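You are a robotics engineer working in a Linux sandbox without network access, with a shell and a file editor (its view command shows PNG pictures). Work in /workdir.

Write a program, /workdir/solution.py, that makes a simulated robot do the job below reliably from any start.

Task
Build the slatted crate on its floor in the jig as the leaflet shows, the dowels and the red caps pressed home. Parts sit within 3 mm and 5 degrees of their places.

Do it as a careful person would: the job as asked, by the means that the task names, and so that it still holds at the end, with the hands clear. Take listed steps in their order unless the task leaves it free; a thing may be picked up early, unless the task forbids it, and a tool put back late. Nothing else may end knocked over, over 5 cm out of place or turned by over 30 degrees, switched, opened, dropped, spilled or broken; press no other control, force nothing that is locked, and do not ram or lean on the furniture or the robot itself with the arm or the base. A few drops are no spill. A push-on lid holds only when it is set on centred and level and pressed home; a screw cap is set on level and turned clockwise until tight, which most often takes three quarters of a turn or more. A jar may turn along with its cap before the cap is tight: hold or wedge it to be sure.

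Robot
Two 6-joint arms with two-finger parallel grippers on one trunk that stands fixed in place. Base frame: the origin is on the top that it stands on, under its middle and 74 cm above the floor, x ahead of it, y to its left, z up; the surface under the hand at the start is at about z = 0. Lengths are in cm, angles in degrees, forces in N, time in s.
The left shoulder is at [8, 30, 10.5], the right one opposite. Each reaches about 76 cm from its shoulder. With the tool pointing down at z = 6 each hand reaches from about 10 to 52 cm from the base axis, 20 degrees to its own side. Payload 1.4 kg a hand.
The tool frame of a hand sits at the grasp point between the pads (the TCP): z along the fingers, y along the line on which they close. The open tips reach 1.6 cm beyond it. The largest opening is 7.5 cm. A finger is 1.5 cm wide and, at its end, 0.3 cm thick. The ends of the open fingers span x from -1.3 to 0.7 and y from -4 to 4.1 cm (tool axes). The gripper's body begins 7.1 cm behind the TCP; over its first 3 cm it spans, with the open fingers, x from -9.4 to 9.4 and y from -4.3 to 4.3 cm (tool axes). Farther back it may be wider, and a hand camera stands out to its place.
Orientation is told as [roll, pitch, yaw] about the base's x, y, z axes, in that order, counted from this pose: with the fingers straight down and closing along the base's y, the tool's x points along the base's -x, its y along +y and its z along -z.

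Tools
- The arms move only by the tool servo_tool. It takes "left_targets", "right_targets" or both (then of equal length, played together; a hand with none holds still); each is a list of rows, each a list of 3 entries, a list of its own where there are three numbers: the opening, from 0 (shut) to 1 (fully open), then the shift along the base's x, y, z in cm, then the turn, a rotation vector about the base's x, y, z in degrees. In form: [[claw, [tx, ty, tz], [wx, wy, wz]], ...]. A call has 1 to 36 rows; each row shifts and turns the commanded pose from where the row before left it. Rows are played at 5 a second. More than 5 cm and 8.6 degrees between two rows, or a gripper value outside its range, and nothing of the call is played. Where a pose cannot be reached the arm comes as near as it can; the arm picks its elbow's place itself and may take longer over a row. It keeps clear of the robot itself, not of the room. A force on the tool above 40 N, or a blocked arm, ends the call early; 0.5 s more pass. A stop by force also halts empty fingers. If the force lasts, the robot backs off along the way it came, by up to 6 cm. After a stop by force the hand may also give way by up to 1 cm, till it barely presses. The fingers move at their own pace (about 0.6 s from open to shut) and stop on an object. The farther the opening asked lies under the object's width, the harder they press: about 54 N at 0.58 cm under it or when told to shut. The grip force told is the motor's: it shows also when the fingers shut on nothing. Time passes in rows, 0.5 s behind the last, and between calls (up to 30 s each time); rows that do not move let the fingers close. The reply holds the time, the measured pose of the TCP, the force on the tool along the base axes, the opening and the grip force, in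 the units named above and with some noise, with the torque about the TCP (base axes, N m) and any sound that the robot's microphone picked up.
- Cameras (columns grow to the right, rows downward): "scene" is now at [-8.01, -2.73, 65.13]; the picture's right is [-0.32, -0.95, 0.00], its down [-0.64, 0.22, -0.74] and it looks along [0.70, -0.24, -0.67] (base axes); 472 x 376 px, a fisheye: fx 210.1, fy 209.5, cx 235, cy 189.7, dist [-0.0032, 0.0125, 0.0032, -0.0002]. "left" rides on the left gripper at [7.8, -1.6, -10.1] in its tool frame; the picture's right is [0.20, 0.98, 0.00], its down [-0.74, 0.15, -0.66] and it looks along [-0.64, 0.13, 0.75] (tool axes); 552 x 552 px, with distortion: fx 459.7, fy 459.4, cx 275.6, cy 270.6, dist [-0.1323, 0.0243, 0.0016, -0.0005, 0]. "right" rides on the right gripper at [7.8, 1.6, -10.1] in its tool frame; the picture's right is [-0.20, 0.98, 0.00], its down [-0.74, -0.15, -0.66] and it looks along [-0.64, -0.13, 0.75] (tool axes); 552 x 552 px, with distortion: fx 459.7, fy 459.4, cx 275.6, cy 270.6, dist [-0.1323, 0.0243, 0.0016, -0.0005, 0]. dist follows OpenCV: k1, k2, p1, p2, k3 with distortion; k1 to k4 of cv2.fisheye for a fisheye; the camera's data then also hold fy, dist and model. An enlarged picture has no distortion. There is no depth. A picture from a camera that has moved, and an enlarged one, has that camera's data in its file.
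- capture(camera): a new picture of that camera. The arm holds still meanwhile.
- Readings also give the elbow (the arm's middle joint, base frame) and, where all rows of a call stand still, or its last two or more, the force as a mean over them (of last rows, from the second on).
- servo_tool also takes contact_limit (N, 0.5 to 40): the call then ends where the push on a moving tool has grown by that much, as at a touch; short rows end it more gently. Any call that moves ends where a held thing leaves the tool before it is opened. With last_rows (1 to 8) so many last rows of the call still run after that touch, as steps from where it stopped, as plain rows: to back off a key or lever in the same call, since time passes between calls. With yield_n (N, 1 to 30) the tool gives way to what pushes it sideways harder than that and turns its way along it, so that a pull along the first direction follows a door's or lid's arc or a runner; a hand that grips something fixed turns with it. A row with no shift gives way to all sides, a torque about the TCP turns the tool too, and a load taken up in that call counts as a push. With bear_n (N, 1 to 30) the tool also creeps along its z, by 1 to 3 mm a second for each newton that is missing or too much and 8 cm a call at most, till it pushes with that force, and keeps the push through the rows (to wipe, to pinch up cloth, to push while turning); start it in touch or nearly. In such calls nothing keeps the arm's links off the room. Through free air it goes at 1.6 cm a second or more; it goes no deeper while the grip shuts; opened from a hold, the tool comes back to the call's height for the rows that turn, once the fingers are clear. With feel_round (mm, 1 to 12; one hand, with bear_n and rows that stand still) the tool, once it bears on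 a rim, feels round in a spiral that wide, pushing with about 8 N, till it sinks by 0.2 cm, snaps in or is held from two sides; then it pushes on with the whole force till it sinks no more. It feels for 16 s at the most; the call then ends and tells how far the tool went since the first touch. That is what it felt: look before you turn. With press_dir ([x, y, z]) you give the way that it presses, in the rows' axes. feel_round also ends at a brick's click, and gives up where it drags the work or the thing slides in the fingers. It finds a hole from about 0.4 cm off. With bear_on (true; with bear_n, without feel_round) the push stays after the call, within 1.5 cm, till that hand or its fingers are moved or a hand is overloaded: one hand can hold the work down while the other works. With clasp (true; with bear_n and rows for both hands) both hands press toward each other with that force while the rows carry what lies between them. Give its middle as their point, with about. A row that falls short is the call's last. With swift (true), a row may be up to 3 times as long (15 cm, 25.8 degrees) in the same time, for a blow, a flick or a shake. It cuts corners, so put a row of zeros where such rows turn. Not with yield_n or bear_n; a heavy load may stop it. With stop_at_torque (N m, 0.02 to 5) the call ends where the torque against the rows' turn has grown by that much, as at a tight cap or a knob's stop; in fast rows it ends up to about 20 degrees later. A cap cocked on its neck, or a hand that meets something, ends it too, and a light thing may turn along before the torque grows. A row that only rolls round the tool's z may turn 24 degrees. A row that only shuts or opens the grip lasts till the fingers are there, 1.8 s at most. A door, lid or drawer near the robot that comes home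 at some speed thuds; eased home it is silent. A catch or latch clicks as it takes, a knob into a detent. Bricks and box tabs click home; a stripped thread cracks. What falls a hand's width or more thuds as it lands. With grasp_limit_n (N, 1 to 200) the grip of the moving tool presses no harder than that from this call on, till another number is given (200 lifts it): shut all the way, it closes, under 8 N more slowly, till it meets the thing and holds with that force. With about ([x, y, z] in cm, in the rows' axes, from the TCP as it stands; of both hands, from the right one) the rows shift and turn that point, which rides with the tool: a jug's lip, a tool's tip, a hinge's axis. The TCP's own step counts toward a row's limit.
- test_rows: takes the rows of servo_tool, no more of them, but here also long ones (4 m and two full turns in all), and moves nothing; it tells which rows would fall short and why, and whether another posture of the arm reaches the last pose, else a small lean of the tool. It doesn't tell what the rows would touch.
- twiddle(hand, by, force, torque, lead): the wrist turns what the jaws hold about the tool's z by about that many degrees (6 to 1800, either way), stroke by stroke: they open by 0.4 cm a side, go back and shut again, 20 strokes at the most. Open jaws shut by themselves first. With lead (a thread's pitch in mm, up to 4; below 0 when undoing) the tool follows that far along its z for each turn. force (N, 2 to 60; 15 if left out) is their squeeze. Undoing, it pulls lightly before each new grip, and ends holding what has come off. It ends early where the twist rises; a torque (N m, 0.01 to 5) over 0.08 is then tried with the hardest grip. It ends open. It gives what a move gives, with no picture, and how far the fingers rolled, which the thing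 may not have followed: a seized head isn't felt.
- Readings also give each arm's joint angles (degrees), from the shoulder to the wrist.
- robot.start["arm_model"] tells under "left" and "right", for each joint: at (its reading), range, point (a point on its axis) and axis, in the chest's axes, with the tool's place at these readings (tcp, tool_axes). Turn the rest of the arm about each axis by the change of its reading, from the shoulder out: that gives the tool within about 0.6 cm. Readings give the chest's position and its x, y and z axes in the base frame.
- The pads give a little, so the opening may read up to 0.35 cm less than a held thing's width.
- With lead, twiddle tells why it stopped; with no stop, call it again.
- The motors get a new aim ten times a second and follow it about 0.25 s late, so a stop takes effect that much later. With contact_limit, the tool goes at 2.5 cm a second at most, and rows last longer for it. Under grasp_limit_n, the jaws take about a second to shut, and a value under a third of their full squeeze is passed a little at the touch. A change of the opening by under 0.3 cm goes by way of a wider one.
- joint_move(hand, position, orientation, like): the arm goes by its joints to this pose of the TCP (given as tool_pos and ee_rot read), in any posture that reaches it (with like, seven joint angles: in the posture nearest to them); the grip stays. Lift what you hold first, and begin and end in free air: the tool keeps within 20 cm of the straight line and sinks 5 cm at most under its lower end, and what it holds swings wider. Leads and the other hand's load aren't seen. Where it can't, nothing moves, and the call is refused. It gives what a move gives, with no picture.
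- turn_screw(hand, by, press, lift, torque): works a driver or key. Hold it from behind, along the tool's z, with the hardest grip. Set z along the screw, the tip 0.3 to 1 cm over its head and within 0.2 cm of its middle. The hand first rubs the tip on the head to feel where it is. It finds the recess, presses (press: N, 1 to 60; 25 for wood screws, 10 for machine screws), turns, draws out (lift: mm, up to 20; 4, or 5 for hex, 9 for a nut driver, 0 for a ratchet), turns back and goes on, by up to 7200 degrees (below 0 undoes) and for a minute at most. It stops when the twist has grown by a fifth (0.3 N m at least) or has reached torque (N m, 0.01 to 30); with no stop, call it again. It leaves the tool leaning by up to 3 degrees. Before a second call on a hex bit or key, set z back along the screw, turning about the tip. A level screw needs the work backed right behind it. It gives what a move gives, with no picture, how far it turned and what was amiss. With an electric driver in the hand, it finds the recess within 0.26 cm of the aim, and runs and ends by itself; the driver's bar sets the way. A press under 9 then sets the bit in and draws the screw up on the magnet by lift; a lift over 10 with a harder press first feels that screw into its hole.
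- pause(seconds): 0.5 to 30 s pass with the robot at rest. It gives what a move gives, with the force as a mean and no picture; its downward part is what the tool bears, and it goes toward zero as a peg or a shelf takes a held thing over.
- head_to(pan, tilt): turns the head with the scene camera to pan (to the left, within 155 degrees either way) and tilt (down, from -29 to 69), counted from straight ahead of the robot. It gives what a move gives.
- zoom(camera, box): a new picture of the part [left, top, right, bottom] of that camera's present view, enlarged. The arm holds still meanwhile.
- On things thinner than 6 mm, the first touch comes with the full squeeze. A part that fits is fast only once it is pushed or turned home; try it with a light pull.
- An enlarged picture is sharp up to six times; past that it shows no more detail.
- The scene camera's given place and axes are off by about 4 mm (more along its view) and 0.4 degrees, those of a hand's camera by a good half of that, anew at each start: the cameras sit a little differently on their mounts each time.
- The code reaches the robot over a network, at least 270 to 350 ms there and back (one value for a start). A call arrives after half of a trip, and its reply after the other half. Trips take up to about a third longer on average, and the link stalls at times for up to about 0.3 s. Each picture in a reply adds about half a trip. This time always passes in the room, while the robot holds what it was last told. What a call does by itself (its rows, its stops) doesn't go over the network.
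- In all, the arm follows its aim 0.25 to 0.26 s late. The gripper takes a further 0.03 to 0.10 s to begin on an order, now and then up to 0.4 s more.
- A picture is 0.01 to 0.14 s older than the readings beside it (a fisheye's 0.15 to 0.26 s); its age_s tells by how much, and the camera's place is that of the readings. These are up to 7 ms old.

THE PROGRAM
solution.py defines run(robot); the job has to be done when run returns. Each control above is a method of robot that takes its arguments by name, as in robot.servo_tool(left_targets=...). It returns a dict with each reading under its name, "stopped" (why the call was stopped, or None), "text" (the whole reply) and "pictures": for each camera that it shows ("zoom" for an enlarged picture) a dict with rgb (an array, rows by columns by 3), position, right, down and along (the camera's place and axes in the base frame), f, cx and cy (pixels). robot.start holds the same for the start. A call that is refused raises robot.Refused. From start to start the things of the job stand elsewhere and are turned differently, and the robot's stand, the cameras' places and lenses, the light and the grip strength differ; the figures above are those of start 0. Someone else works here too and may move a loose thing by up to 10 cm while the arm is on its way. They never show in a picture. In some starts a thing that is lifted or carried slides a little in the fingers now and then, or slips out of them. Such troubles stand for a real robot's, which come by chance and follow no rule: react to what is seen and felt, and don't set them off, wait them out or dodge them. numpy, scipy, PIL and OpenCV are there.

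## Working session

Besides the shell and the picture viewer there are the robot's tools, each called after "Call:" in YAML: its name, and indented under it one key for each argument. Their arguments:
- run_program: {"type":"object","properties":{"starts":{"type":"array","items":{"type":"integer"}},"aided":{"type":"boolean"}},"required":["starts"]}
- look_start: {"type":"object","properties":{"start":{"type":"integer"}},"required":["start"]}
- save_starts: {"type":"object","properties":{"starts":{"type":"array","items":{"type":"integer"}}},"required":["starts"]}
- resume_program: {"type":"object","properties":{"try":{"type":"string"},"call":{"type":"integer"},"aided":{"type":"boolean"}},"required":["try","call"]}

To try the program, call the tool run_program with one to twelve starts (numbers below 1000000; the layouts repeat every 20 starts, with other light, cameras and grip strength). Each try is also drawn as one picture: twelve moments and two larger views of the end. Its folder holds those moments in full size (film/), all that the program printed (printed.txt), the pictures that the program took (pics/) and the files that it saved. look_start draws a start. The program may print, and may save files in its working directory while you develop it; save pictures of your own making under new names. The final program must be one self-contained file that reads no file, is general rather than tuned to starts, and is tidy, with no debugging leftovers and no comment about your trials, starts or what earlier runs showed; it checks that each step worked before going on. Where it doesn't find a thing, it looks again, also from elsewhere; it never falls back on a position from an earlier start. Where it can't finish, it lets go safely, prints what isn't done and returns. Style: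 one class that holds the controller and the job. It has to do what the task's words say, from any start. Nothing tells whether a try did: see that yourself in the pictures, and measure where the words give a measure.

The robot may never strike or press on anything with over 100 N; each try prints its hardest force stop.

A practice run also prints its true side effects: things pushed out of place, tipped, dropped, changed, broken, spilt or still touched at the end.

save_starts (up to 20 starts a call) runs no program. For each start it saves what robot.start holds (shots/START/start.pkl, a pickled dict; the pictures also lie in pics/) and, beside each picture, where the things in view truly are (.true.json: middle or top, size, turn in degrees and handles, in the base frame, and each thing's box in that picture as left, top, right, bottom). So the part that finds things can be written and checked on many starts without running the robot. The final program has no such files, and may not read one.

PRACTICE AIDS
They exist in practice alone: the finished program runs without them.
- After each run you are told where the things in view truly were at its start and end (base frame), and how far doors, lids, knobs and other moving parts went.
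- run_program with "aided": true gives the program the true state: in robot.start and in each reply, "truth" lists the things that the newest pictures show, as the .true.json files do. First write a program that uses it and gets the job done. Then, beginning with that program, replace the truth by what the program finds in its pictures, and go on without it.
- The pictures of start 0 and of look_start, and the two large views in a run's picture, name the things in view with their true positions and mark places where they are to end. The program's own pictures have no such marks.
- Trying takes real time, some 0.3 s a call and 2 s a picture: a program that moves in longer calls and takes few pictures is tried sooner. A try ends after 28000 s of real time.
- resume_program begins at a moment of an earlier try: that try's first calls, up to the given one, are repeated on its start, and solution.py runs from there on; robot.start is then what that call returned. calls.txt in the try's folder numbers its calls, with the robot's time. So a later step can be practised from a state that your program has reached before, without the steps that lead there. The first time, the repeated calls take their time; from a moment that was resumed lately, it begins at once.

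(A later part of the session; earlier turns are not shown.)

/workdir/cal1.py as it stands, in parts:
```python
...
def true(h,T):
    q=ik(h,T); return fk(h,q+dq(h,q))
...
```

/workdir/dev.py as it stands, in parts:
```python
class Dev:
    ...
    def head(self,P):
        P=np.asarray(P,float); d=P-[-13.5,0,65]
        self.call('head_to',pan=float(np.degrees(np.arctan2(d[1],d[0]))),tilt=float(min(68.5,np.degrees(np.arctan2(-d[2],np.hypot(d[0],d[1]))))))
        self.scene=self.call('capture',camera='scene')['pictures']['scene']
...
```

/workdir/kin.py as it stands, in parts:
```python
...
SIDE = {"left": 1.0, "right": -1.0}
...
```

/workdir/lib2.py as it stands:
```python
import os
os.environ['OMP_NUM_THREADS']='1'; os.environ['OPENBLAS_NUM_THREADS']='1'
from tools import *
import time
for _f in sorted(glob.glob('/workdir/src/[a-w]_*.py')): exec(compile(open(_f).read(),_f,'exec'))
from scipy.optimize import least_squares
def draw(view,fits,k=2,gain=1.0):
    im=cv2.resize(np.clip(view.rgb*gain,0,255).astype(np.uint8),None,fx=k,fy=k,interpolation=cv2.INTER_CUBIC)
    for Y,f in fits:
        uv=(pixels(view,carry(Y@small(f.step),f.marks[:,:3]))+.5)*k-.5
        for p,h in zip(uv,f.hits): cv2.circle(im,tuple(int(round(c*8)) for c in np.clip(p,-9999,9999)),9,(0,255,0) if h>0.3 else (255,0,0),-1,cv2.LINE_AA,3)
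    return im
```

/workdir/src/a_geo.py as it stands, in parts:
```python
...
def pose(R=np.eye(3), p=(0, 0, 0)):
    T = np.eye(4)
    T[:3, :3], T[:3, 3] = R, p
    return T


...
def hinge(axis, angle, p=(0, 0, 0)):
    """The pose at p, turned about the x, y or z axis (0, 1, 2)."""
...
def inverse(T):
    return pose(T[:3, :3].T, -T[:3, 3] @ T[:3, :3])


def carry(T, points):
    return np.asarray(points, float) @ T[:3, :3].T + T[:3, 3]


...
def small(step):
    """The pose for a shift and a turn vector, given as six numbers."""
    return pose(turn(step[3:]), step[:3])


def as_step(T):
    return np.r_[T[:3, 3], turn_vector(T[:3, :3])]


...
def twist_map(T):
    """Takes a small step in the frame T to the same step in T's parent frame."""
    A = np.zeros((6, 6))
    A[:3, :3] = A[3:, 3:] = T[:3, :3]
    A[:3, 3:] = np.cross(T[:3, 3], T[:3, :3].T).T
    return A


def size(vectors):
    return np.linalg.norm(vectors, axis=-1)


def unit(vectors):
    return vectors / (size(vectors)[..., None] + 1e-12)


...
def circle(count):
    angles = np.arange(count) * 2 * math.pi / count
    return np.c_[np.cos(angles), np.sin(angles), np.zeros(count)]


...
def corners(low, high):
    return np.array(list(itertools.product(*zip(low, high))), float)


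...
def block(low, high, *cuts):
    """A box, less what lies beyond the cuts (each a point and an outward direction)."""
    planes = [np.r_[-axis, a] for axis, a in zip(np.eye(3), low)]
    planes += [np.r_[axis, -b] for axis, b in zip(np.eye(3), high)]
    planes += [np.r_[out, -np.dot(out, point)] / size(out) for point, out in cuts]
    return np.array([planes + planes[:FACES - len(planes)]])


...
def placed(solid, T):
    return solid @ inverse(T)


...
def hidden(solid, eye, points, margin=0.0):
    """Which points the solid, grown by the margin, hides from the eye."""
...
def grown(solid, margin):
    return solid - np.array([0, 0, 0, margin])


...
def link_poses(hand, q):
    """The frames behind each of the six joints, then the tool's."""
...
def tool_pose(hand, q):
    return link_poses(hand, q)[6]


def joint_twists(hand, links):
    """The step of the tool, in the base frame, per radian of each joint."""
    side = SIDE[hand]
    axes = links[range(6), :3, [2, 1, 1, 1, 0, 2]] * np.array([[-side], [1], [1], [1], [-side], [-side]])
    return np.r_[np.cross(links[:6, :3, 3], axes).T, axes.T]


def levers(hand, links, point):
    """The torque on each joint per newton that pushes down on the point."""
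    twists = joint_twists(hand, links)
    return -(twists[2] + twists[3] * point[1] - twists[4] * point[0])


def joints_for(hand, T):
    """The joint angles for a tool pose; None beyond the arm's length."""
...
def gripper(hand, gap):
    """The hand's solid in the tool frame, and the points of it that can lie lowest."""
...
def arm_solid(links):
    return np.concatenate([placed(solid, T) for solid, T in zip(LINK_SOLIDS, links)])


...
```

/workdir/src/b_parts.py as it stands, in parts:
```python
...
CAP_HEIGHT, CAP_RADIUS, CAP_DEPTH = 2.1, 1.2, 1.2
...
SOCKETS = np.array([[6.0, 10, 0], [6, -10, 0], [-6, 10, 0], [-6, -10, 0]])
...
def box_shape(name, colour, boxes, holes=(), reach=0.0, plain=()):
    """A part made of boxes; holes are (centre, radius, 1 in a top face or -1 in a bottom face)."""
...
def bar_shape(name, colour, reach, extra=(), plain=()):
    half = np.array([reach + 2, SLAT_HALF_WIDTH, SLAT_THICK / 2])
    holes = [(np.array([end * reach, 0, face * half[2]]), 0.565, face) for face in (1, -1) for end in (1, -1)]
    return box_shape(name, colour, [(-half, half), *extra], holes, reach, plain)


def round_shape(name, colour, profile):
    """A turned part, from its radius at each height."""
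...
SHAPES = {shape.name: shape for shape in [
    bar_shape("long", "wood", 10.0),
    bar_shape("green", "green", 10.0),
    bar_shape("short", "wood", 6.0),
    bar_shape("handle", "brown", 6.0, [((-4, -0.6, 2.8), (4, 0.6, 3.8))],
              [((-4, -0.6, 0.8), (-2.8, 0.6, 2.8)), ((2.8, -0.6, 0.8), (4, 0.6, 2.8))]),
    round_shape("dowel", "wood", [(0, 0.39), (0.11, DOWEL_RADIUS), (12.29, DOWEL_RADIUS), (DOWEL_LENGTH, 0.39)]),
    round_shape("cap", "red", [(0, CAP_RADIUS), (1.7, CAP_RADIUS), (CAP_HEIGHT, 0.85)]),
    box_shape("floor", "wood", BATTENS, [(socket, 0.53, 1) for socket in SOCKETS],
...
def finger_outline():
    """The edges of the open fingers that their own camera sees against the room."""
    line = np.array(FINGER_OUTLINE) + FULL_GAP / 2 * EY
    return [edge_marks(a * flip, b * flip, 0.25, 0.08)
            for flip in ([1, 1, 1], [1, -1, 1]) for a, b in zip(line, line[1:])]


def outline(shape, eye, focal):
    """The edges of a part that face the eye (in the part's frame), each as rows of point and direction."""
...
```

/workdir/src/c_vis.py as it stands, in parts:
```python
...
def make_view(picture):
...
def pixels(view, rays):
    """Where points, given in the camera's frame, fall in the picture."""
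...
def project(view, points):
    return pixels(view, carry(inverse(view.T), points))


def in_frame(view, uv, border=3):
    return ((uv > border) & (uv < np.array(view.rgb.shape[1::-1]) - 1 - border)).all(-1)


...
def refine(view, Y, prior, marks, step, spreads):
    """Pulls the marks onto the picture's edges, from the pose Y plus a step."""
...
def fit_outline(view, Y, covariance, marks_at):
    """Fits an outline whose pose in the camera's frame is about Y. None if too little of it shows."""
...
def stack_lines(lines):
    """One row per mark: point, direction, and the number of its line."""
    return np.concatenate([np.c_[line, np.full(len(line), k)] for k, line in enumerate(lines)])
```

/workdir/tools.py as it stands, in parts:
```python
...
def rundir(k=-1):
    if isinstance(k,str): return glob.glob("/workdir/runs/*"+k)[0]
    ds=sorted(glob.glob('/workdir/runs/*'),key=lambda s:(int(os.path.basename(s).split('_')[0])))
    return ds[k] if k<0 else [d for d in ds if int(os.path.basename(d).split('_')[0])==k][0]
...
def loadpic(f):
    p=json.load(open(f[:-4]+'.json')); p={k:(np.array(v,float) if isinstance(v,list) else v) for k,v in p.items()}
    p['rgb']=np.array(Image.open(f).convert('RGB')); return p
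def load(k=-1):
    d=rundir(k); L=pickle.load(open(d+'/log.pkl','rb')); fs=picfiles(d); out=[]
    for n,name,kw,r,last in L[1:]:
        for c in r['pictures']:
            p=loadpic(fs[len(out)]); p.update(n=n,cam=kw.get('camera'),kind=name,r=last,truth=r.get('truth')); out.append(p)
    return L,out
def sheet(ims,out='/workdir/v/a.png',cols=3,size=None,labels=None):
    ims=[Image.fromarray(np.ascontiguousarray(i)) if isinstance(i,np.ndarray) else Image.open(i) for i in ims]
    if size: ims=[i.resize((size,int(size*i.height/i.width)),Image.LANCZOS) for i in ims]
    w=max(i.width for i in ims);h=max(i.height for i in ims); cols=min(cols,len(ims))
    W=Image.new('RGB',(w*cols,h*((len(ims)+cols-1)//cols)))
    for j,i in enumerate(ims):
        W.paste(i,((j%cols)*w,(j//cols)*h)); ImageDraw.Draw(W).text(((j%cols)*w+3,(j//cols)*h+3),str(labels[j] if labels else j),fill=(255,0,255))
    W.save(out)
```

View /workdir/v/a.png

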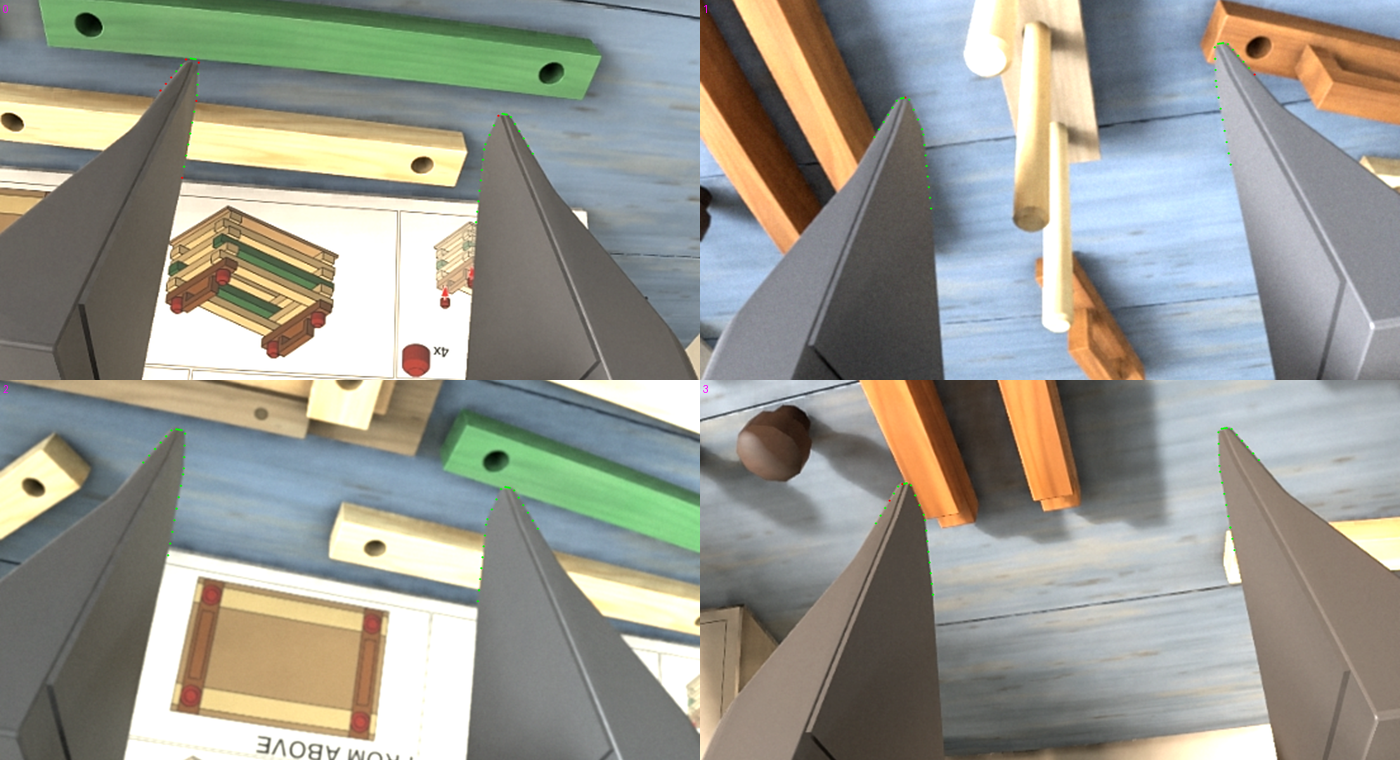

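```bash
cd /workdir && python - <<'EOF'
import re
s=open('src/b_parts.py').read()
s=re.sub(r'FINGER_OUTLINE = \[.*?\]\n','FINGER_OUTLINE = [(-1.91, 0, 0), (-0.49, 0, 1.54), (0.62, 0, 1.54), (0.62, 0.28, 1.54), (0.62, 0.55, 0)]\n',s,flags=re.S)
open('src/b_parts.py','w').write(s)
s=open('tools.py').read().replace('labels[j] if labels else j','j if labels is None else labels[j]'); open('tools.py','w').write(s)
s=open('lib2.py').read().replace("for _f in sorted(glob.glob('/workdir/src/[a-w]_*.py')): exec(compile(open(_f).read(),_f,'exec'))","open('/workdir/all.py','w').write(''.join(open(_f).read() for _f in sorted(glob.glob('/workdir/src/[a-w]_*.py'))))\nexec(compile(open('/workdir/all.py').read(),'/workdir/all.py','exec'))"); open('lib2.py','w').write(s)
EOF
cat > src/k_model.py <<'EOF'

# ---------------------------------------------------------------- the controller and the job

OFFSET_SPREAD = np.array([0.8, 1.1, 1.3, 1.3, 1.3, 2.6]) * DEG
SAG = np.array([0, 0.01, 0.0, 0.06, 0.03, 0]) * DEG              # per cm of the hand's lever
SAG_SPREAD = np.array([0, 0.01, 0.01, 0.04, 0.04, 0]) * DEG
BACKLASH = np.array([-0.11, -0.04, 0, 0, -0.1, -0.06]) * DEG
WOBBLE_SPREAD = np.array([0.08, 0.07, 0.1, 0.15, 0.15, 0.15]) * DEG


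class CrateBuilder:
    def __init__(self, robot):
        self.robot = robot
        self.reading = robot.start
        self.state, self.covariance = np.zeros(0), np.zeros((0, 0))
        self.arms = {hand: self.new_arm(hand) for hand in SIDE}
        self.head = self.new_frame(None, make_view(robot.start["pictures"]["scene"]).told, 0, 0)
        self.head.picture = make_view(robot.start["pictures"]["scene"])
        self.head.camera = self.new_frame(self.head, (0.3, 0.3, 0.5), 0.45 * DEG)
        self.things = []
        self.floor = None
        self.fixtures = [block((-99, -199, -9), (99, 199, -0.3))]
        self.clutter = np.zeros((0, 4))
        self.sockets = [Record(dowel=None, cap=None) for _ in SOCKETS]
        self.chance = np.random.default_rng(0)

    # ------------------------------------------------------------ the model of the scene

    def new_state(self, spread, mean=0.0):
        at = slice(len(self.state), len(self.state) + len(spread))
        self.state = np.r_[self.state, mean + np.zeros(len(spread))]
        self.covariance = np.pad(self.covariance, (0, len(spread)))
        self.covariance[at, at] = np.diag(np.square(spread))
        return at

    def new_frame(self, parent, T, shift, angle):
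        frame = Record(at=self.new_state(np.zeros(6)), parent=parent, T=T.copy(), hand=None)
        self.loosen(frame, shift, angle)
        return frame

    def new_arm(self, hand):
        told = self.told_pose(hand)
        arm = Record(hand=hand, q=joints_for(hand, told), sense=np.zeros(6), command=told, opening=FULL_GAP,
                     gap=FULL_GAP, lag=np.array([-FRICTION_LAG, FRICTION_LAG]), load=None)
        arm.at = self.new_state(np.r_[OFFSET_SPREAD, SAG_SPREAD, np.full(6, 0.04 * DEG), WOBBLE_SPREAD],
                                np.r_[np.zeros(6), SAG, BACKLASH, np.zeros(6)])
        arm.camera = self.new_frame(arm, CAMERA_MOUNT[hand], (0.15, 0.15, 0.27), 0.25 * DEG)
        return arm

    def new_thing(self, kind, T, shift, angle):
        thing = self.new_frame(None, T, shift, angle)
        thing.shape, thing.fitted = SHAPES[kind], False
        self.things.append(thing)
        return thing

    def loosen(self, frame, shift, angle, anew=False, axes=np.eye(3)):
        """Admits that a frame may have moved this much; anew, it forgets what was known of it."""
        if anew:
            self.covariance[frame.at], self.covariance[:, frame.at] = 0, 0
        root = twist_map(pose(axes)) * np.r_[shift * np.ones(3), angle * np.ones(3)]
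        self.covariance[frame.at, frame.at] += root @ root.T

    def attach(self, thing, parent, T, shift, angle):
        """From now on the thing rides with this parent, from the pose T in the base frame."""
        thing.parent, thing.T = parent, inverse(self.where(parent)) @ T
        self.loosen(thing, shift, angle, anew=True, axes=T[:3, :3].T)

    def error_map(self, arm, q, sense):
        """How an arm's part of the state adds to its joint readings."""
        links = link_poses(arm.hand, q)
        weight = levers(arm.hand, links, carry(links[6], (-4, 0, -10)))
        return np.c_[np.eye(6), np.diag(weight), np.diag(sense), np.eye(6)]

    def true_joints(self, arm):
        return arm.q + self.error_map(arm, arm.q, arm.sense) @ self.state[arm.at]

    def where(self, frame):
        """The pose of a thing, a camera or an arm's tool in the base frame."""
        if frame is None:
            return np.eye(4)
        if frame.hand:
            return tool_pose(frame.hand, self.true_joints(frame))
        return self.where(frame.parent) @ frame.T

    def sensitivity(self, frame):
        """How that pose moves with each number of the state."""
        W = np.zeros((6, len(self.state)))
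        while frame is not None and not frame.hand:
            W[:, frame.at] = twist_map(self.where(frame))
            frame = frame.parent
        if frame is not None:
            twists = joint_twists(frame.hand, link_poses(frame.hand, self.true_joints(frame)))
            W[:, frame.at] = twists @ self.error_map(frame, frame.q, frame.sense)
        return W

    def relation(self, frame, origin):
        """A frame's pose as seen from another, its sensitivity to the state, and its covariance."""
        T = self.where(frame)
        H = twist_map(inverse(T)) @ (self.sensitivity(frame) - self.sensitivity(origin))
        return inverse(self.where(origin)) @ T, H, H @ self.covariance @ H.T

    def correct(self, fit, H):
        basis, triangle = np.linalg.qr(fit.rows)
        spread = triangle @ H @ self.covariance
        gain = np.linalg.solve(spread @ (triangle @ H).T + np.eye(6), spread).T
        self.state += gain @ (basis.T @ fit.target)
        self.covariance -= gain @ spread
        self.covariance = (self.covariance + self.covariance.T) / 2
        for frame in [self.head, self.head.camera, *(arm.camera for arm in self.arms.values()), *self.things]:
            frame.T = frame.T @ small(self.state[frame.at])
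            self.state[frame.at] = 0

    def note_joints(self, arm, q):
        """Takes new joint readings; the farther the arm went, the less its last wobble tells."""
        sense = np.clip(arm.sense + (q - arm.q) / (0.1 * DEG), -1, 1)
        keep = math.exp(-size(q - arm.q) / (25 * DEG))
        wobble = slice(arm.at.stop - 6, arm.at.stop)
        self.state[wobble] *= keep
        self.covariance[wobble] *= keep
        self.covariance[:, wobble] *= keep
        self.covariance[wobble, wobble] += np.diag(
            (1 - keep ** 2) * WOBBLE_SPREAD ** 2 + (0.02 * DEG * (sense - arm.sense)) ** 2)
        arm.q, arm.sense = q, sense

    def told_pose(self, hand):
        R = Rotation.from_euler("xyz", self.reading[hand + "_ee_rot"], degrees=True).as_matrix()
        return pose(R, self.reading[hand + "_tool_pos"]) @ POINT_DOWN

    def robot_screen(self, camera):
        """The arms as a solid, grown enough to cover all that they may hide from this camera."""
        pieces = []
        for hand, arm in self.arms.items():
            links = link_poses(hand, self.true_joints(arm))
            hand_solid = placed(gripper(hand, round(arm.gap, 1)).solid, links[6])
            if camera is arm.camera:
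                pieces += [grown(hand_solid[:-2], 0.12), grown(arm_solid(links), 0.8)]
            else:
                pieces += [grown(hand_solid, 0.25), grown(arm_solid(links), 0.8)]
        return np.concatenate(pieces)

    def sight(self, view, thing, need=0.25):
        """Corrects the model by what a picture shows of a thing.

        True if it was seen, False if it is missing, None if the picture can't tell.
        """
        Y, H, covariance = self.relation(thing, view.camera)
        others = [grown(placed(other.shape.solid, self.where(other)), 0.12)
                  for other in self.things if other is not thing]
        screen = placed(np.concatenate([self.robot_screen(view.camera), *self.fixtures, *others]),
                        inverse(self.where(view.camera)))

        def marks_at(Y):
            eye = inverse(Y)[:3, 3]
            marks = stack_lines(outline(thing.shape, eye, view.focal[0]))
            marks = marks[in_frame(view, pixels(view, carry(Y, marks[:, :3])))]
            if thing.shape.edges:
                marks = marks[~hidden(thing.shape.solid, eye, marks[:, :3], -0.03)]
            return marks[~hidden(screen, np.zeros(3), carry(Y, marks[:, :3]))]

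        fit = fit_outline(view, Y, covariance, marks_at)
        if fit is None:
            return None
        seen = fit.support > need and fit.surprise < 30
        if seen:
            self.correct(fit, H)
        view.fits.append((thing, Y, fit, seen))  #DEV
        return bool(seen)

    def sight_fingers(self, view, arm):
        """Places a hand's camera by the tips of its open fingers."""
        Y, H, covariance = self.relation(arm, arm.camera)
        fit = fit_outline(view, Y, covariance, lambda Y: stack_lines(finger_outline()))
        if fit.support > 0.4:
            self.correct(fit, H)
        return fit.support > 0.4

EOF
cat > c3.py <<'EOF'
from lib2 import *
KIND={'long drilled slat':'long','short drilled slat':'short','green slat':'green','crate handle':'handle','corner dowel':'dowel','dowel cap':'cap'}
def truth(s):
    th={}
    for f in glob.glob(f'shots/{s}/pics/*true.json'):
        for t in json.load(open(f))['things']: th[(t['name'],tuple(t['centre']))]=t
    return list(th.values())
def offline(name):
    L,P=load(name); st=dict(L[0][3]); st['pictures']={c:loadpic(rundir(name)+f'/pics/000_{c}.png') for c in ('scene','left','right')}
    return CrateBuilder(Record(start=st)),L,P
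def feed(b,p):
    v=make_view(p); v.fits=[]; b.reading=p['r']
    for h,a in b.arms.items():
        a.gap=p['r'][h+'_finger_gap']
        b.note_joints(a,joints_for(h,v.told@inverse(CAMERA_MOUNT[h]) if p['cam']==h else b.told_pose(h)))
    if p['cam']=='scene':
        v.camera=b.head.camera; b.head.T=v.told; b.loosen(b.head,0.01,0.02*DEG,anew=True)
    else: v.camera=b.arms[p['cam']].camera
    v.T=b.where(v.camera)
    return v
def shows(b,v,t): 
    r=carry(inverse(b.where(v.camera))@b.where(t),t.shape.hull); return (in_frame(v,pixels(v,r))&(r[:,2]>3)).mean()
if __name__=='__main__':
    b,L,P=offline(sys.argv[1])
    b.floor=b.new_thing('floor',pose(p=(35.3,10,2.8)),(1,1,.05),(.002,.002,.03))
    for t in truth(1):
        k=KIND[t['name']]
        if k=='dowel': th=b.new_thing(k,pose(p=t['centre'][:2]+[.6]),(.5,.5,.03),(.03,.03,0))
        else: th=b.new_thing(k,hinge(2,t['yaw']*DEG,t['centre'][:2]+[0 if k=='cap' else .8]),(.7,.7,.01),(.001,.001,.04))
    for c in [(18.5,10.5),(20,-2.2),(11.7,21),(10.5,9)]: b.new_thing('cap',pose(p=(*c,0)),(.7,.7,.01),.001)
    b.fixtures.append(block((20,-33.3,0),(43,-28.7,3.3)))
    T0=[t.T.copy() for t in b.things]; V=[]; t0=time.time(); fing=set()
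    for i,p in enumerate(P[:-4]):
        if p['kind']=='capture' and p['cam']=='scene': continue
        v=feed(b,p); V.append(v)
        if p['cam']!='scene' and p['cam'] not in fing and b.sight_fingers(v,b.arms[p['cam']]): fing.add(p['cam'])
        before=b.where(b.arms.get(p['cam']))
        for t in sorted(b.things,key=lambda t:-shows(b,v,t)):
            if shows(b,v,t)>0.2: b.sight(v,t)
        v.T=b.where(v.camera); v.fields={}; v.tones=v.tones.astype(np.float16); v.rgb=v.rgb.astype(np.uint8)
        if i<16 or i%6==0: print(i,p['cam'],as_step(inverse(before)@b.where(b.arms.get(p['cam'])))*[10,10,10,57,57,57],' '.join(f"{t.shape.name[0]}{f.support*100:.0f}/{f.surprise:.0f}" for t,Y,f,s in v.fits))
    print(time.time()-t0,sum(len(v.fits) for v in V))
    for t,T in zip(b.things,T0): print(t.shape.name,(t.T-T)[:3,3],end='; ')
    for a in b.arms.values(): print((b.state[a.at]/DEG).reshape(4,6)[:3].round(3).tolist(),as_step(inverse(CAMERA_MOUNT[a.hand])@a.camera.T)*[10,10,10,57,57,57])
    pickle.dump((V,b.things),open('c3.pkl','wb'))
EOF
python c3.py 006_start21
```

```text
Traceback (most recent call last):
  File "/workdir/c3.py", line 24, in <module>
    b,L,P=offline(sys.argv[1])
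          ~~~~~~~^^^^^^^^^^^^^
  File "/workdir/c3.py", line 10, in offline
    return CrateBuilder(Record(start=st)),L,P
           ~~~~~~~~~~~~^^^^^^^^^^^^^^^^^^
  File "/workdir/all.py", line 575, in __init__
    self.head.camera = self.new_frame(self.head, (0.3, 0.3, 0.5), 0.45 * DEG)
                       ~~~~~~~~~~~~~~^^^^^^^^^^^^^^^^^^^^^^^^^^^^^^^^^^^^^^^^
TypeError: CrateBuilder.new_frame() missing 1 required positional argument: 'angle'
```

```bash
cd /workdir && sed -i 's/self.new_frame(self.head, (0.3/self.new_frame(self.head, np.eye(4), (0.3/' src/k_model.py && python c3.py 006_start21
```

```text
1 scene [0. 0. 0. 0. 0. 0.] f75/1 s80/0 c72/0 c77/1 l77/0 g72/0 s80/0 l78/0 l71/0
3 scene [0. 0. 0. 0. 0. 0.] l79/1 g73/0 g76/1 l80/1 l80/0 f75/1
5 scene [0. 0. 0. 0. 0. 0.] s80/0 h71/0 h67/0 f85/0 s81/0 s86/0
7 scene [0. 0. 0. 0. 0. 0.] s85/0 s85/3 c72/0 c87/0 f84/0
9 scene [0. 0. 0. 0. 0. 0.] c71/0 c73/0 c74/1 s90/1 g73/1 l77/0 f66/1
10 left [-0.54 -2.57 -3.28  1.03  0.22 -2.54] l81/1 g77/1 g72/1 l82/0 l75/0
11 left [-0.75  1.62  2.24 -0.51 -0.18 -0.21] l72/2 f66/11
12 left [-0.36  0.71 -0.28  0.14  0.05 -0.11] l78/3 g75/1 f69/7 l77/2 g69/1 l79/3
13 left [ 0.4  -0.4   0.39  0.02  0.02 -0.12] l66/0 c63/1 f66/2
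14 left [-0.24  0.9   0.39  0.02  0.06 -0.2 ] l80/2 g73/1 l76/1 l85/1
15 left [-0.31 -0.19 -0.02 -0.29 -0.12  0.11] s73/1 f72/7 l68/2 l65/1 g60/0
18 left [ 0.14 -0.17  0.45 -0.03  0.29  0.02] s77/1 s75/5 h80/1 c84/0 c60/0 f68/18 h55/0 s78/0 c71/2
24 left [-0.09  0.86  0.67 -0.19  0.02  0.08] s73/0 f69/4
30 left [-0.06  0.48 -0.09 -0.16 -0.02 -0.17] s77/1 l75/0 g74/0 l76/0 l78/0 f81/2 g68/0
36 left [ 0.67  0.1  -0.61  0.02  0.13  0.03] l77/0 g70/1 l83/0 f75/0
42 left [-0.45 -0.38  0.51 -0.01  0.26  0.18] s76/3 h65/1 d75/0 d68/0 d64/0 d71/0 c55/0 s69/1 f70/5 s77/4
48 left [-0.76 -0.57 -0.57  0.13 -0.18  0.01] l82/3 g72/0 l77/0 f75/0
54 left [ 0.06  0.26  0.69 -0.12  0.    0.04] l73/0 f71/2
60 right [-0.44  0.02 -1.11  0.07 -0.22  0.14] s66/3 f71/1
66 right [-1.45  0.39 -0.1   0.05 -0.15 -0.11] l64/1 g59/1 g62/0 l73/0 l73/0 c54/1 f57/2 c50/0 c45/1
72 right [ 0.05  0.53 -0.   -0.09 -0.03  0.13] s67/0 c72/2 h55/0 f64/5 c69/1
78 right [ 1.15  0.04  0.49  0.04  0.05 -0.19] s66/2 s66/0 f64/3 h55/1
84 right [-0.28  0.4  -0.36 -0.02 -0.07 -0.12] f57/2 l70/2 l64/0 g60/0 l54/1 l74/0 c49/0 c50/1
90 right [-0.32 -2.3  -0.71  0.2  -0.19  0.25] g60/6 l68/0 s64/0 l55/0 f48/1
96 right [ 0.41  0.47 -0.03 -0.09  0.    0.  ] f64/1 l62/0 c77/0
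7.925081491470337 530
floor [ 0.25 -0.26 -0.  ]; long [0.34 0.2  0.  ]; long [ 0.33 -0.25  0.  ]; short [ 0.13 -0.2   0.01]; short [ 0.27 -0.39 -0.03]; green [ 0.32 -0.19  0.01]; green [ 0.36 -0.26 -0.02]; short [ 0.18 -0.36 -0.01]; short [ 0.18 -0.29  0.01]; long [ 0.4  -0.22 -0.02]; long [ 0.36 -0.22  0.01]; handle [ 0.12 -0.35  0.01]; handle [ 0.12 -0.48 -0.  ]; dowel [ 0.16 -0.06  0.  ]; dowel [ 0.07  0.02 -0.  ]; dowel [0.11 0.06 0.  ]; dowel [0.09 0.08 0.  ]; cap [ 0.2  -0.09  0.01]; cap [-0.2  -0.08  0.  ]; cap [ 0.32 -0.43  0.  ]; cap [-0.23 -0.05  0.01]; [[0.148, -0.437, -0.018, -0.7, 0.072, 2.423], [0.0, 0.013, 0.0, 0.065, 0.078, 0.0], [-0.078, -0.011, -0.001, -0.014, -0.084, -0.058]] [ 0.23  1.92 -2.61 -0.23  0.14 -0.03]
[[0.226, 0.326, -1.184, 0.341, 1.421, -2.375], [0.0, 0.013, 0.008, 0.031, 0.027, 0.0], [-0.093, -0.075, 0.028, -0.015, -0.096, -0.063]] [ 2.69 -1.28 -1.78 -0.18 -0.12 -0.15]
```

```bash
cd /workdir && cat > c4.py <<'EOF'
from lib2 import *
V,th=pickle.load(open('c3.pkl','rb'))
def wire(v,boxes,T,centre,rad,pts=None):
    c=project(v,np.array(centre,float)); r=v.focal[0]*rad/size(np.array(centre)-v.T[:3,3]); k=240/r
    im=cv2.warpAffine(v.rgb,np.array([[k,0,240-k*c[0]],[0,k,180-k*c[1]]]),(480,360),flags=cv2.INTER_CUBIC)
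    for lo,hi in boxes:
        C=corners(lo,hi)
        for i,j in itertools.combinations(range(8),2):
            if (C[i]!=C[j]).sum()==1:
                uv=(project(v,carry(T,np.linspace(C[i],C[j],8)))-c)*k+[240,180]; cv2.polylines(im,[np.round(uv*8).astype(np.int32)],False,(255,0,255),1,cv2.LINE_AA,3)
    if pts is not None:
        for p in (project(v,pts)-c)*k+[240,180]: cv2.circle(im,tuple(int(x) for x in p.round()),1,(0,255,0),-1)
    return im
def best(t,n,key):
    o=[(key(carry(inverse(t.T),v.T[:3,3]),f),i) for i,v in enumerate(V) for tt,Y,f,s in v.fits if tt is t]
    return [V[i] for _,i in sorted(o)[::-1][:n]]
if __name__=='__main__':
  ims=[]
  H=[t for t in th if t.shape.name=='handle']
  hb=[((-4,-.6,2.8),(4,.6,3.8)),((-4,-.6,.8),(-2.8,.6,2.8)),((2.8,-.6,.8),(4,.6,2.8))]
  for t in H:
    for v in best(t,1,lambda e,f:abs(unit(e)[1])*len(f.marks)/size(e)): ims.append(wire(v,hb,t.T,t.T[:3,3]+EZ,7))
  t=[t for t in th if t.shape.name=='cap'][0]
  for v in best(t,1,lambda e,f:(1-unit(e)[2])*len(f.marks)/size(e)**2): ims.append(wire(v,[],t.T,t.T[:3,3]+EZ,3,carry(t.T,stack_lines(outline(t.shape,carry(inverse(t.T),v.T[:3,3]),400))[:,:3])))
  t=th[0]
  jb=[((-8,-12,-2.2),(8,12,-1.6)),((-10,-14,-2.8),(10,14,-2.2)),((8.2,-8.5,-2.2),(9.7,8.5,-1)),((-4.3,12.2,-2.2),(4.3,13.7,-1)),((-4.3,-13.7,-2.2),(4.3,-12.2,-1)),((-9.7,-8.5,-2.2),(-8.2,8.5,-1))]
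  for sg in (1,-1):
    for v in best(t,2,lambda e,f:sg*unit(e)[1]*len(f.marks)/size(e)): ims.append(wire(v,jb,t.T,t.T[:3,3]+[-2,sg*8,-1],15))
  D=[t for t in th if t.shape.name=='dowel']; c=np.mean([t.T[:3,3] for t in D],0)*[1,1,0]
  for v in best(D[1],2,lambda e,f:len(f.marks)/size(e)): ims.append(wire(v,[((-10,-2,0),(10,2,3.2))],pose(p=c),c+3*EZ,15))
  sheet(ims,cols=3)
EOF
python c4.py
```

```text
(no output)
```

View /workdir/v/a.png

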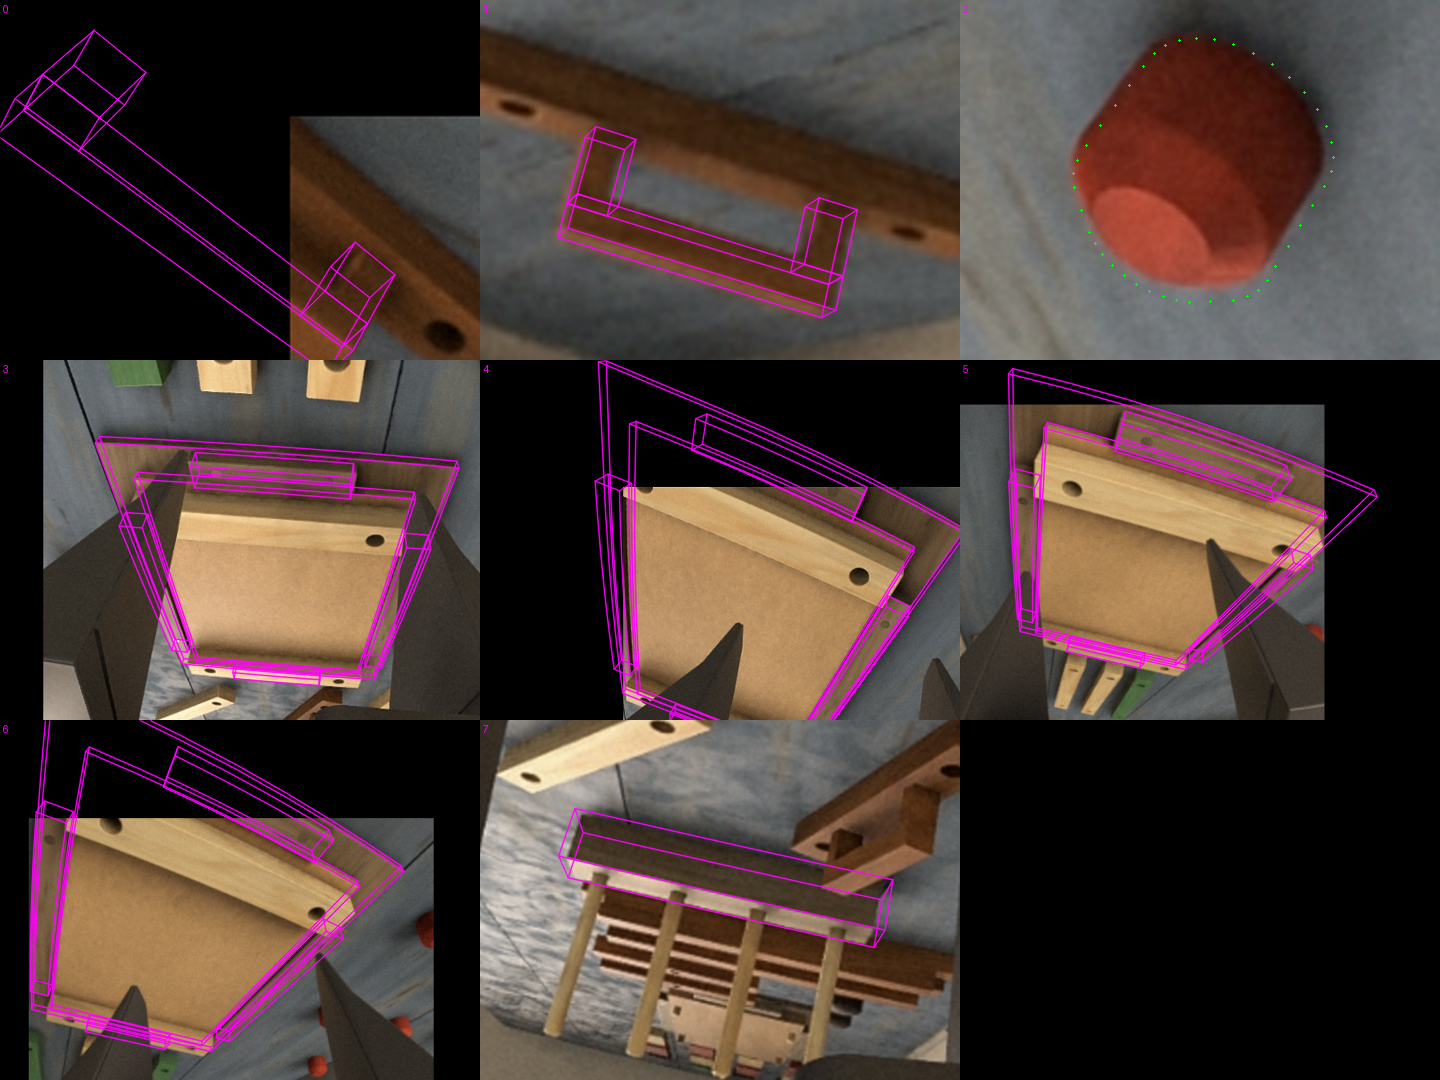

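```bash
cd /workdir && cat > c5.py <<'EOF'
from c4 import *
for v in V: v.tones=v.tones.astype(np.float32)
def score(kind,shape,n=14):
    F=sorted([(len(f.marks)/size(Y[:3,3])**2*(f.support>.45),i,j) for i,v in enumerate(V) for j,(t,Y,f,s) in enumerate(v.fits) if t.shape.name==kind])[::-1][:n]
    out=[]
    for _,i,j in F:
        v=V[i]; t,Y,f,s=v.fits[j]; Y=Y@small(f.step); eye=inverse(Y)[:3,3]; m=stack_lines(outline(shape,eye,v.focal[0])); m=m[in_frame(v,pixels(v,carry(Y,m[:,:3])))]
        if shape.edges: m=m[~hidden(shape.solid,eye,m[:,:3],-.03)]
        out.append(refine(v,Y,np.diag([1/.08**2]*3+[1/.004**2]*3),m,np.zeros(6),[3,2,1.3,1.3]).support)
    return np.mean(out)
def tune(kind,make,p):
    p=np.array(p,float); s=score(kind,make(p))
    for d in (.2,.1,.1,.04,.04,.02,.01):
        for k in range(len(p)):
            for sg in (1,-1):
                q=p.copy(); q[k]+=sg*d; u=score(kind,make(q))
                if u>s: p,s=q,u; break
    print(kind,p,s)
tune('cap',lambda p:round_shape('cap','red',[(0,p[0]),(p[1],p[0]),(p[3],p[2])]),[1.2,1.5,.7,2.1])
tune('handle',lambda p:bar_shape('h','b',6.,[((-p[0],-p[1],p[2]),(p[0],p[1],p[3]))],[((-p[0],-p[1],.8),(-2.8,p[1],p[2])),((2.8,-p[1],.8),(p[0],p[1],p[2]))]),[4,.6,2.7,3.8])
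tune('floor',lambda p:box_shape('f','w',[((-p[0],y-p[1],-p[2]),(p[0],y+p[1],0)) for y in (-10,10)],[(s,p[3],1) for s in SOCKETS]),[8,1.2,1.6,.53])
tune('short',lambda p:box_shape('f','w',[((-p[0],-p[1],-.8),(p[0],p[1],p[2]))],[(np.array([e,0,p[2]]),p[3],1) for e in (-6,6)]),[8,1.2,.8,.565])
tune('dowel',lambda p:round_shape('d','w',[(0,.39),(.11,p[0]),(p[3]-p[1],p[0]),(p[3],p[0]-p[2])]),[.5,.11,.11,12.4])
ims=[]
T=pose(p=(52.8,32,0))@hinge(1,20*DEG)
o=sorted([(in_frame(v,project(v,carry(T,corners((0,-20,0),(0,-19,26))))).mean()*abs(unit(v.T[:3,3]-[55,12,10])[1]),i) for i,v in enumerate(V)])[::-1][:3]
for _,i in o: ims.append(wire(V[i],[((0,-20.5,0),(0.3,20.5,28))],T,[55,15,12],26))
sheet(ims)
EOF
python c5.py
```

```text
cap [1.2  1.49 0.62 2.08] 0.8282697468551306
handle [3.97 0.7  2.69 3.78] 0.5762276261843615
floor [7.99 1.2  1.52 0.51] 0.6571653724905203
short [8.   1.21 0.71 0.52] 0.748957173933557
dowel [ 0.5   0.11  0.51 12.56] 0.5087416765827211/workdir/c4.py:10: RuntimeWarning: invalid value encountered in cast
  uv=(project(v,carry(T,np.linspace(C[i],C[j],8)))-c)*k+[240,180]; cv2.polylines(im,[np.round(uv*8).astype(np.int32)],False,(255,0,255),1,cv2.LINE_AA,3)
```

View /workdir/v/a.png

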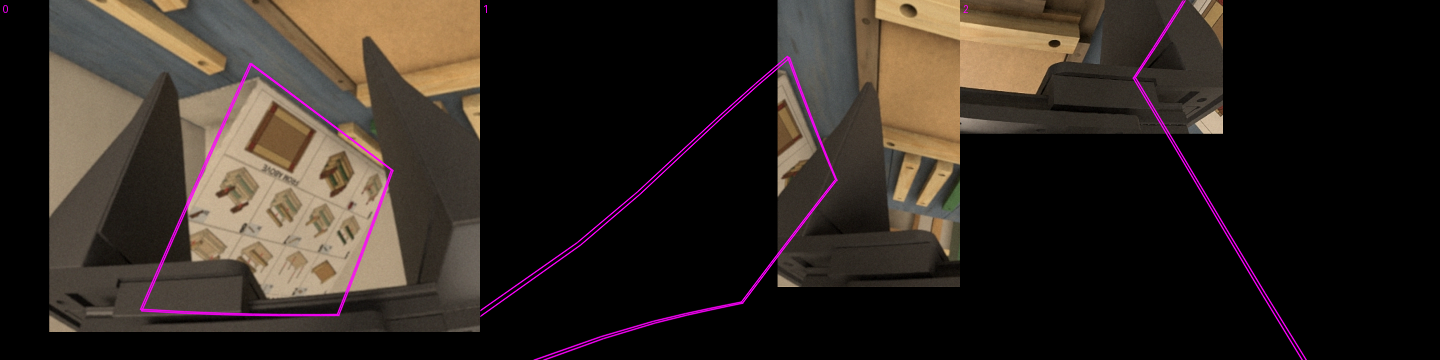

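```bash
cd /workdir && python - <<'EOF'
s=open('src/b_parts.py').read()
s=s.replace('(1.7, CAP_RADIUS), (CAP_HEIGHT, 0.85)','(1.5, CAP_RADIUS), (CAP_HEIGHT, 0.6)').replace('[((-4, -0.6, 2.8), (4, 0.6, 3.8))]','[((-4, -0.7, 2.6), (4, 0.7, 3.8))]').replace('[((-4, -0.6, 0.8), (-2.8, 0.6, 2.8)), ((2.8, -0.6, 0.8), (4, 0.6, 2.8))]','[((-4, -0.7, 0.8), (-2.8, 0.7, 2.6)), ((2.8, -0.7, 0.8), (4, 0.7, 2.6))]')
open('src/b_parts.py','w').write(s)
EOF
cat > c6.py <<'EOF'
from c4 import *
ims=[]
L,P=load('008_start1'); p=[p for p in P if p['n']==92][0]; ims.append(cv2.resize(p['rgb'][0:180,150:390],None,fx=2,fy=2,interpolation=cv2.INTER_CUBIC))
F=sorted([(1/size(carry(Y,(e*t.shape.reach,0,0)))*in_frame(v,pixels(v,carry(Y,(e*t.shape.reach,0,0))),80),i,j,e) for i,v in enumerate(V) for j,(t,Y,f,s) in enumerate(v.fits) if t.shape.reach for e in (1,-1)])[::-1][:5]
for _,i,j,e in F:
    v=V[i]; t,Y,f,s=v.fits[j]; R=t.shape.reach; T=v.T@Y@small(f.step)
    ims.append(wire(v,[],T,carry(T,(e*R,0,0)),3,carry(T,np.r_[f.marks[:,:3],t.shape.hull])))
sheet(ims)
EOF
python c6.py
```

```text
(no output)
```

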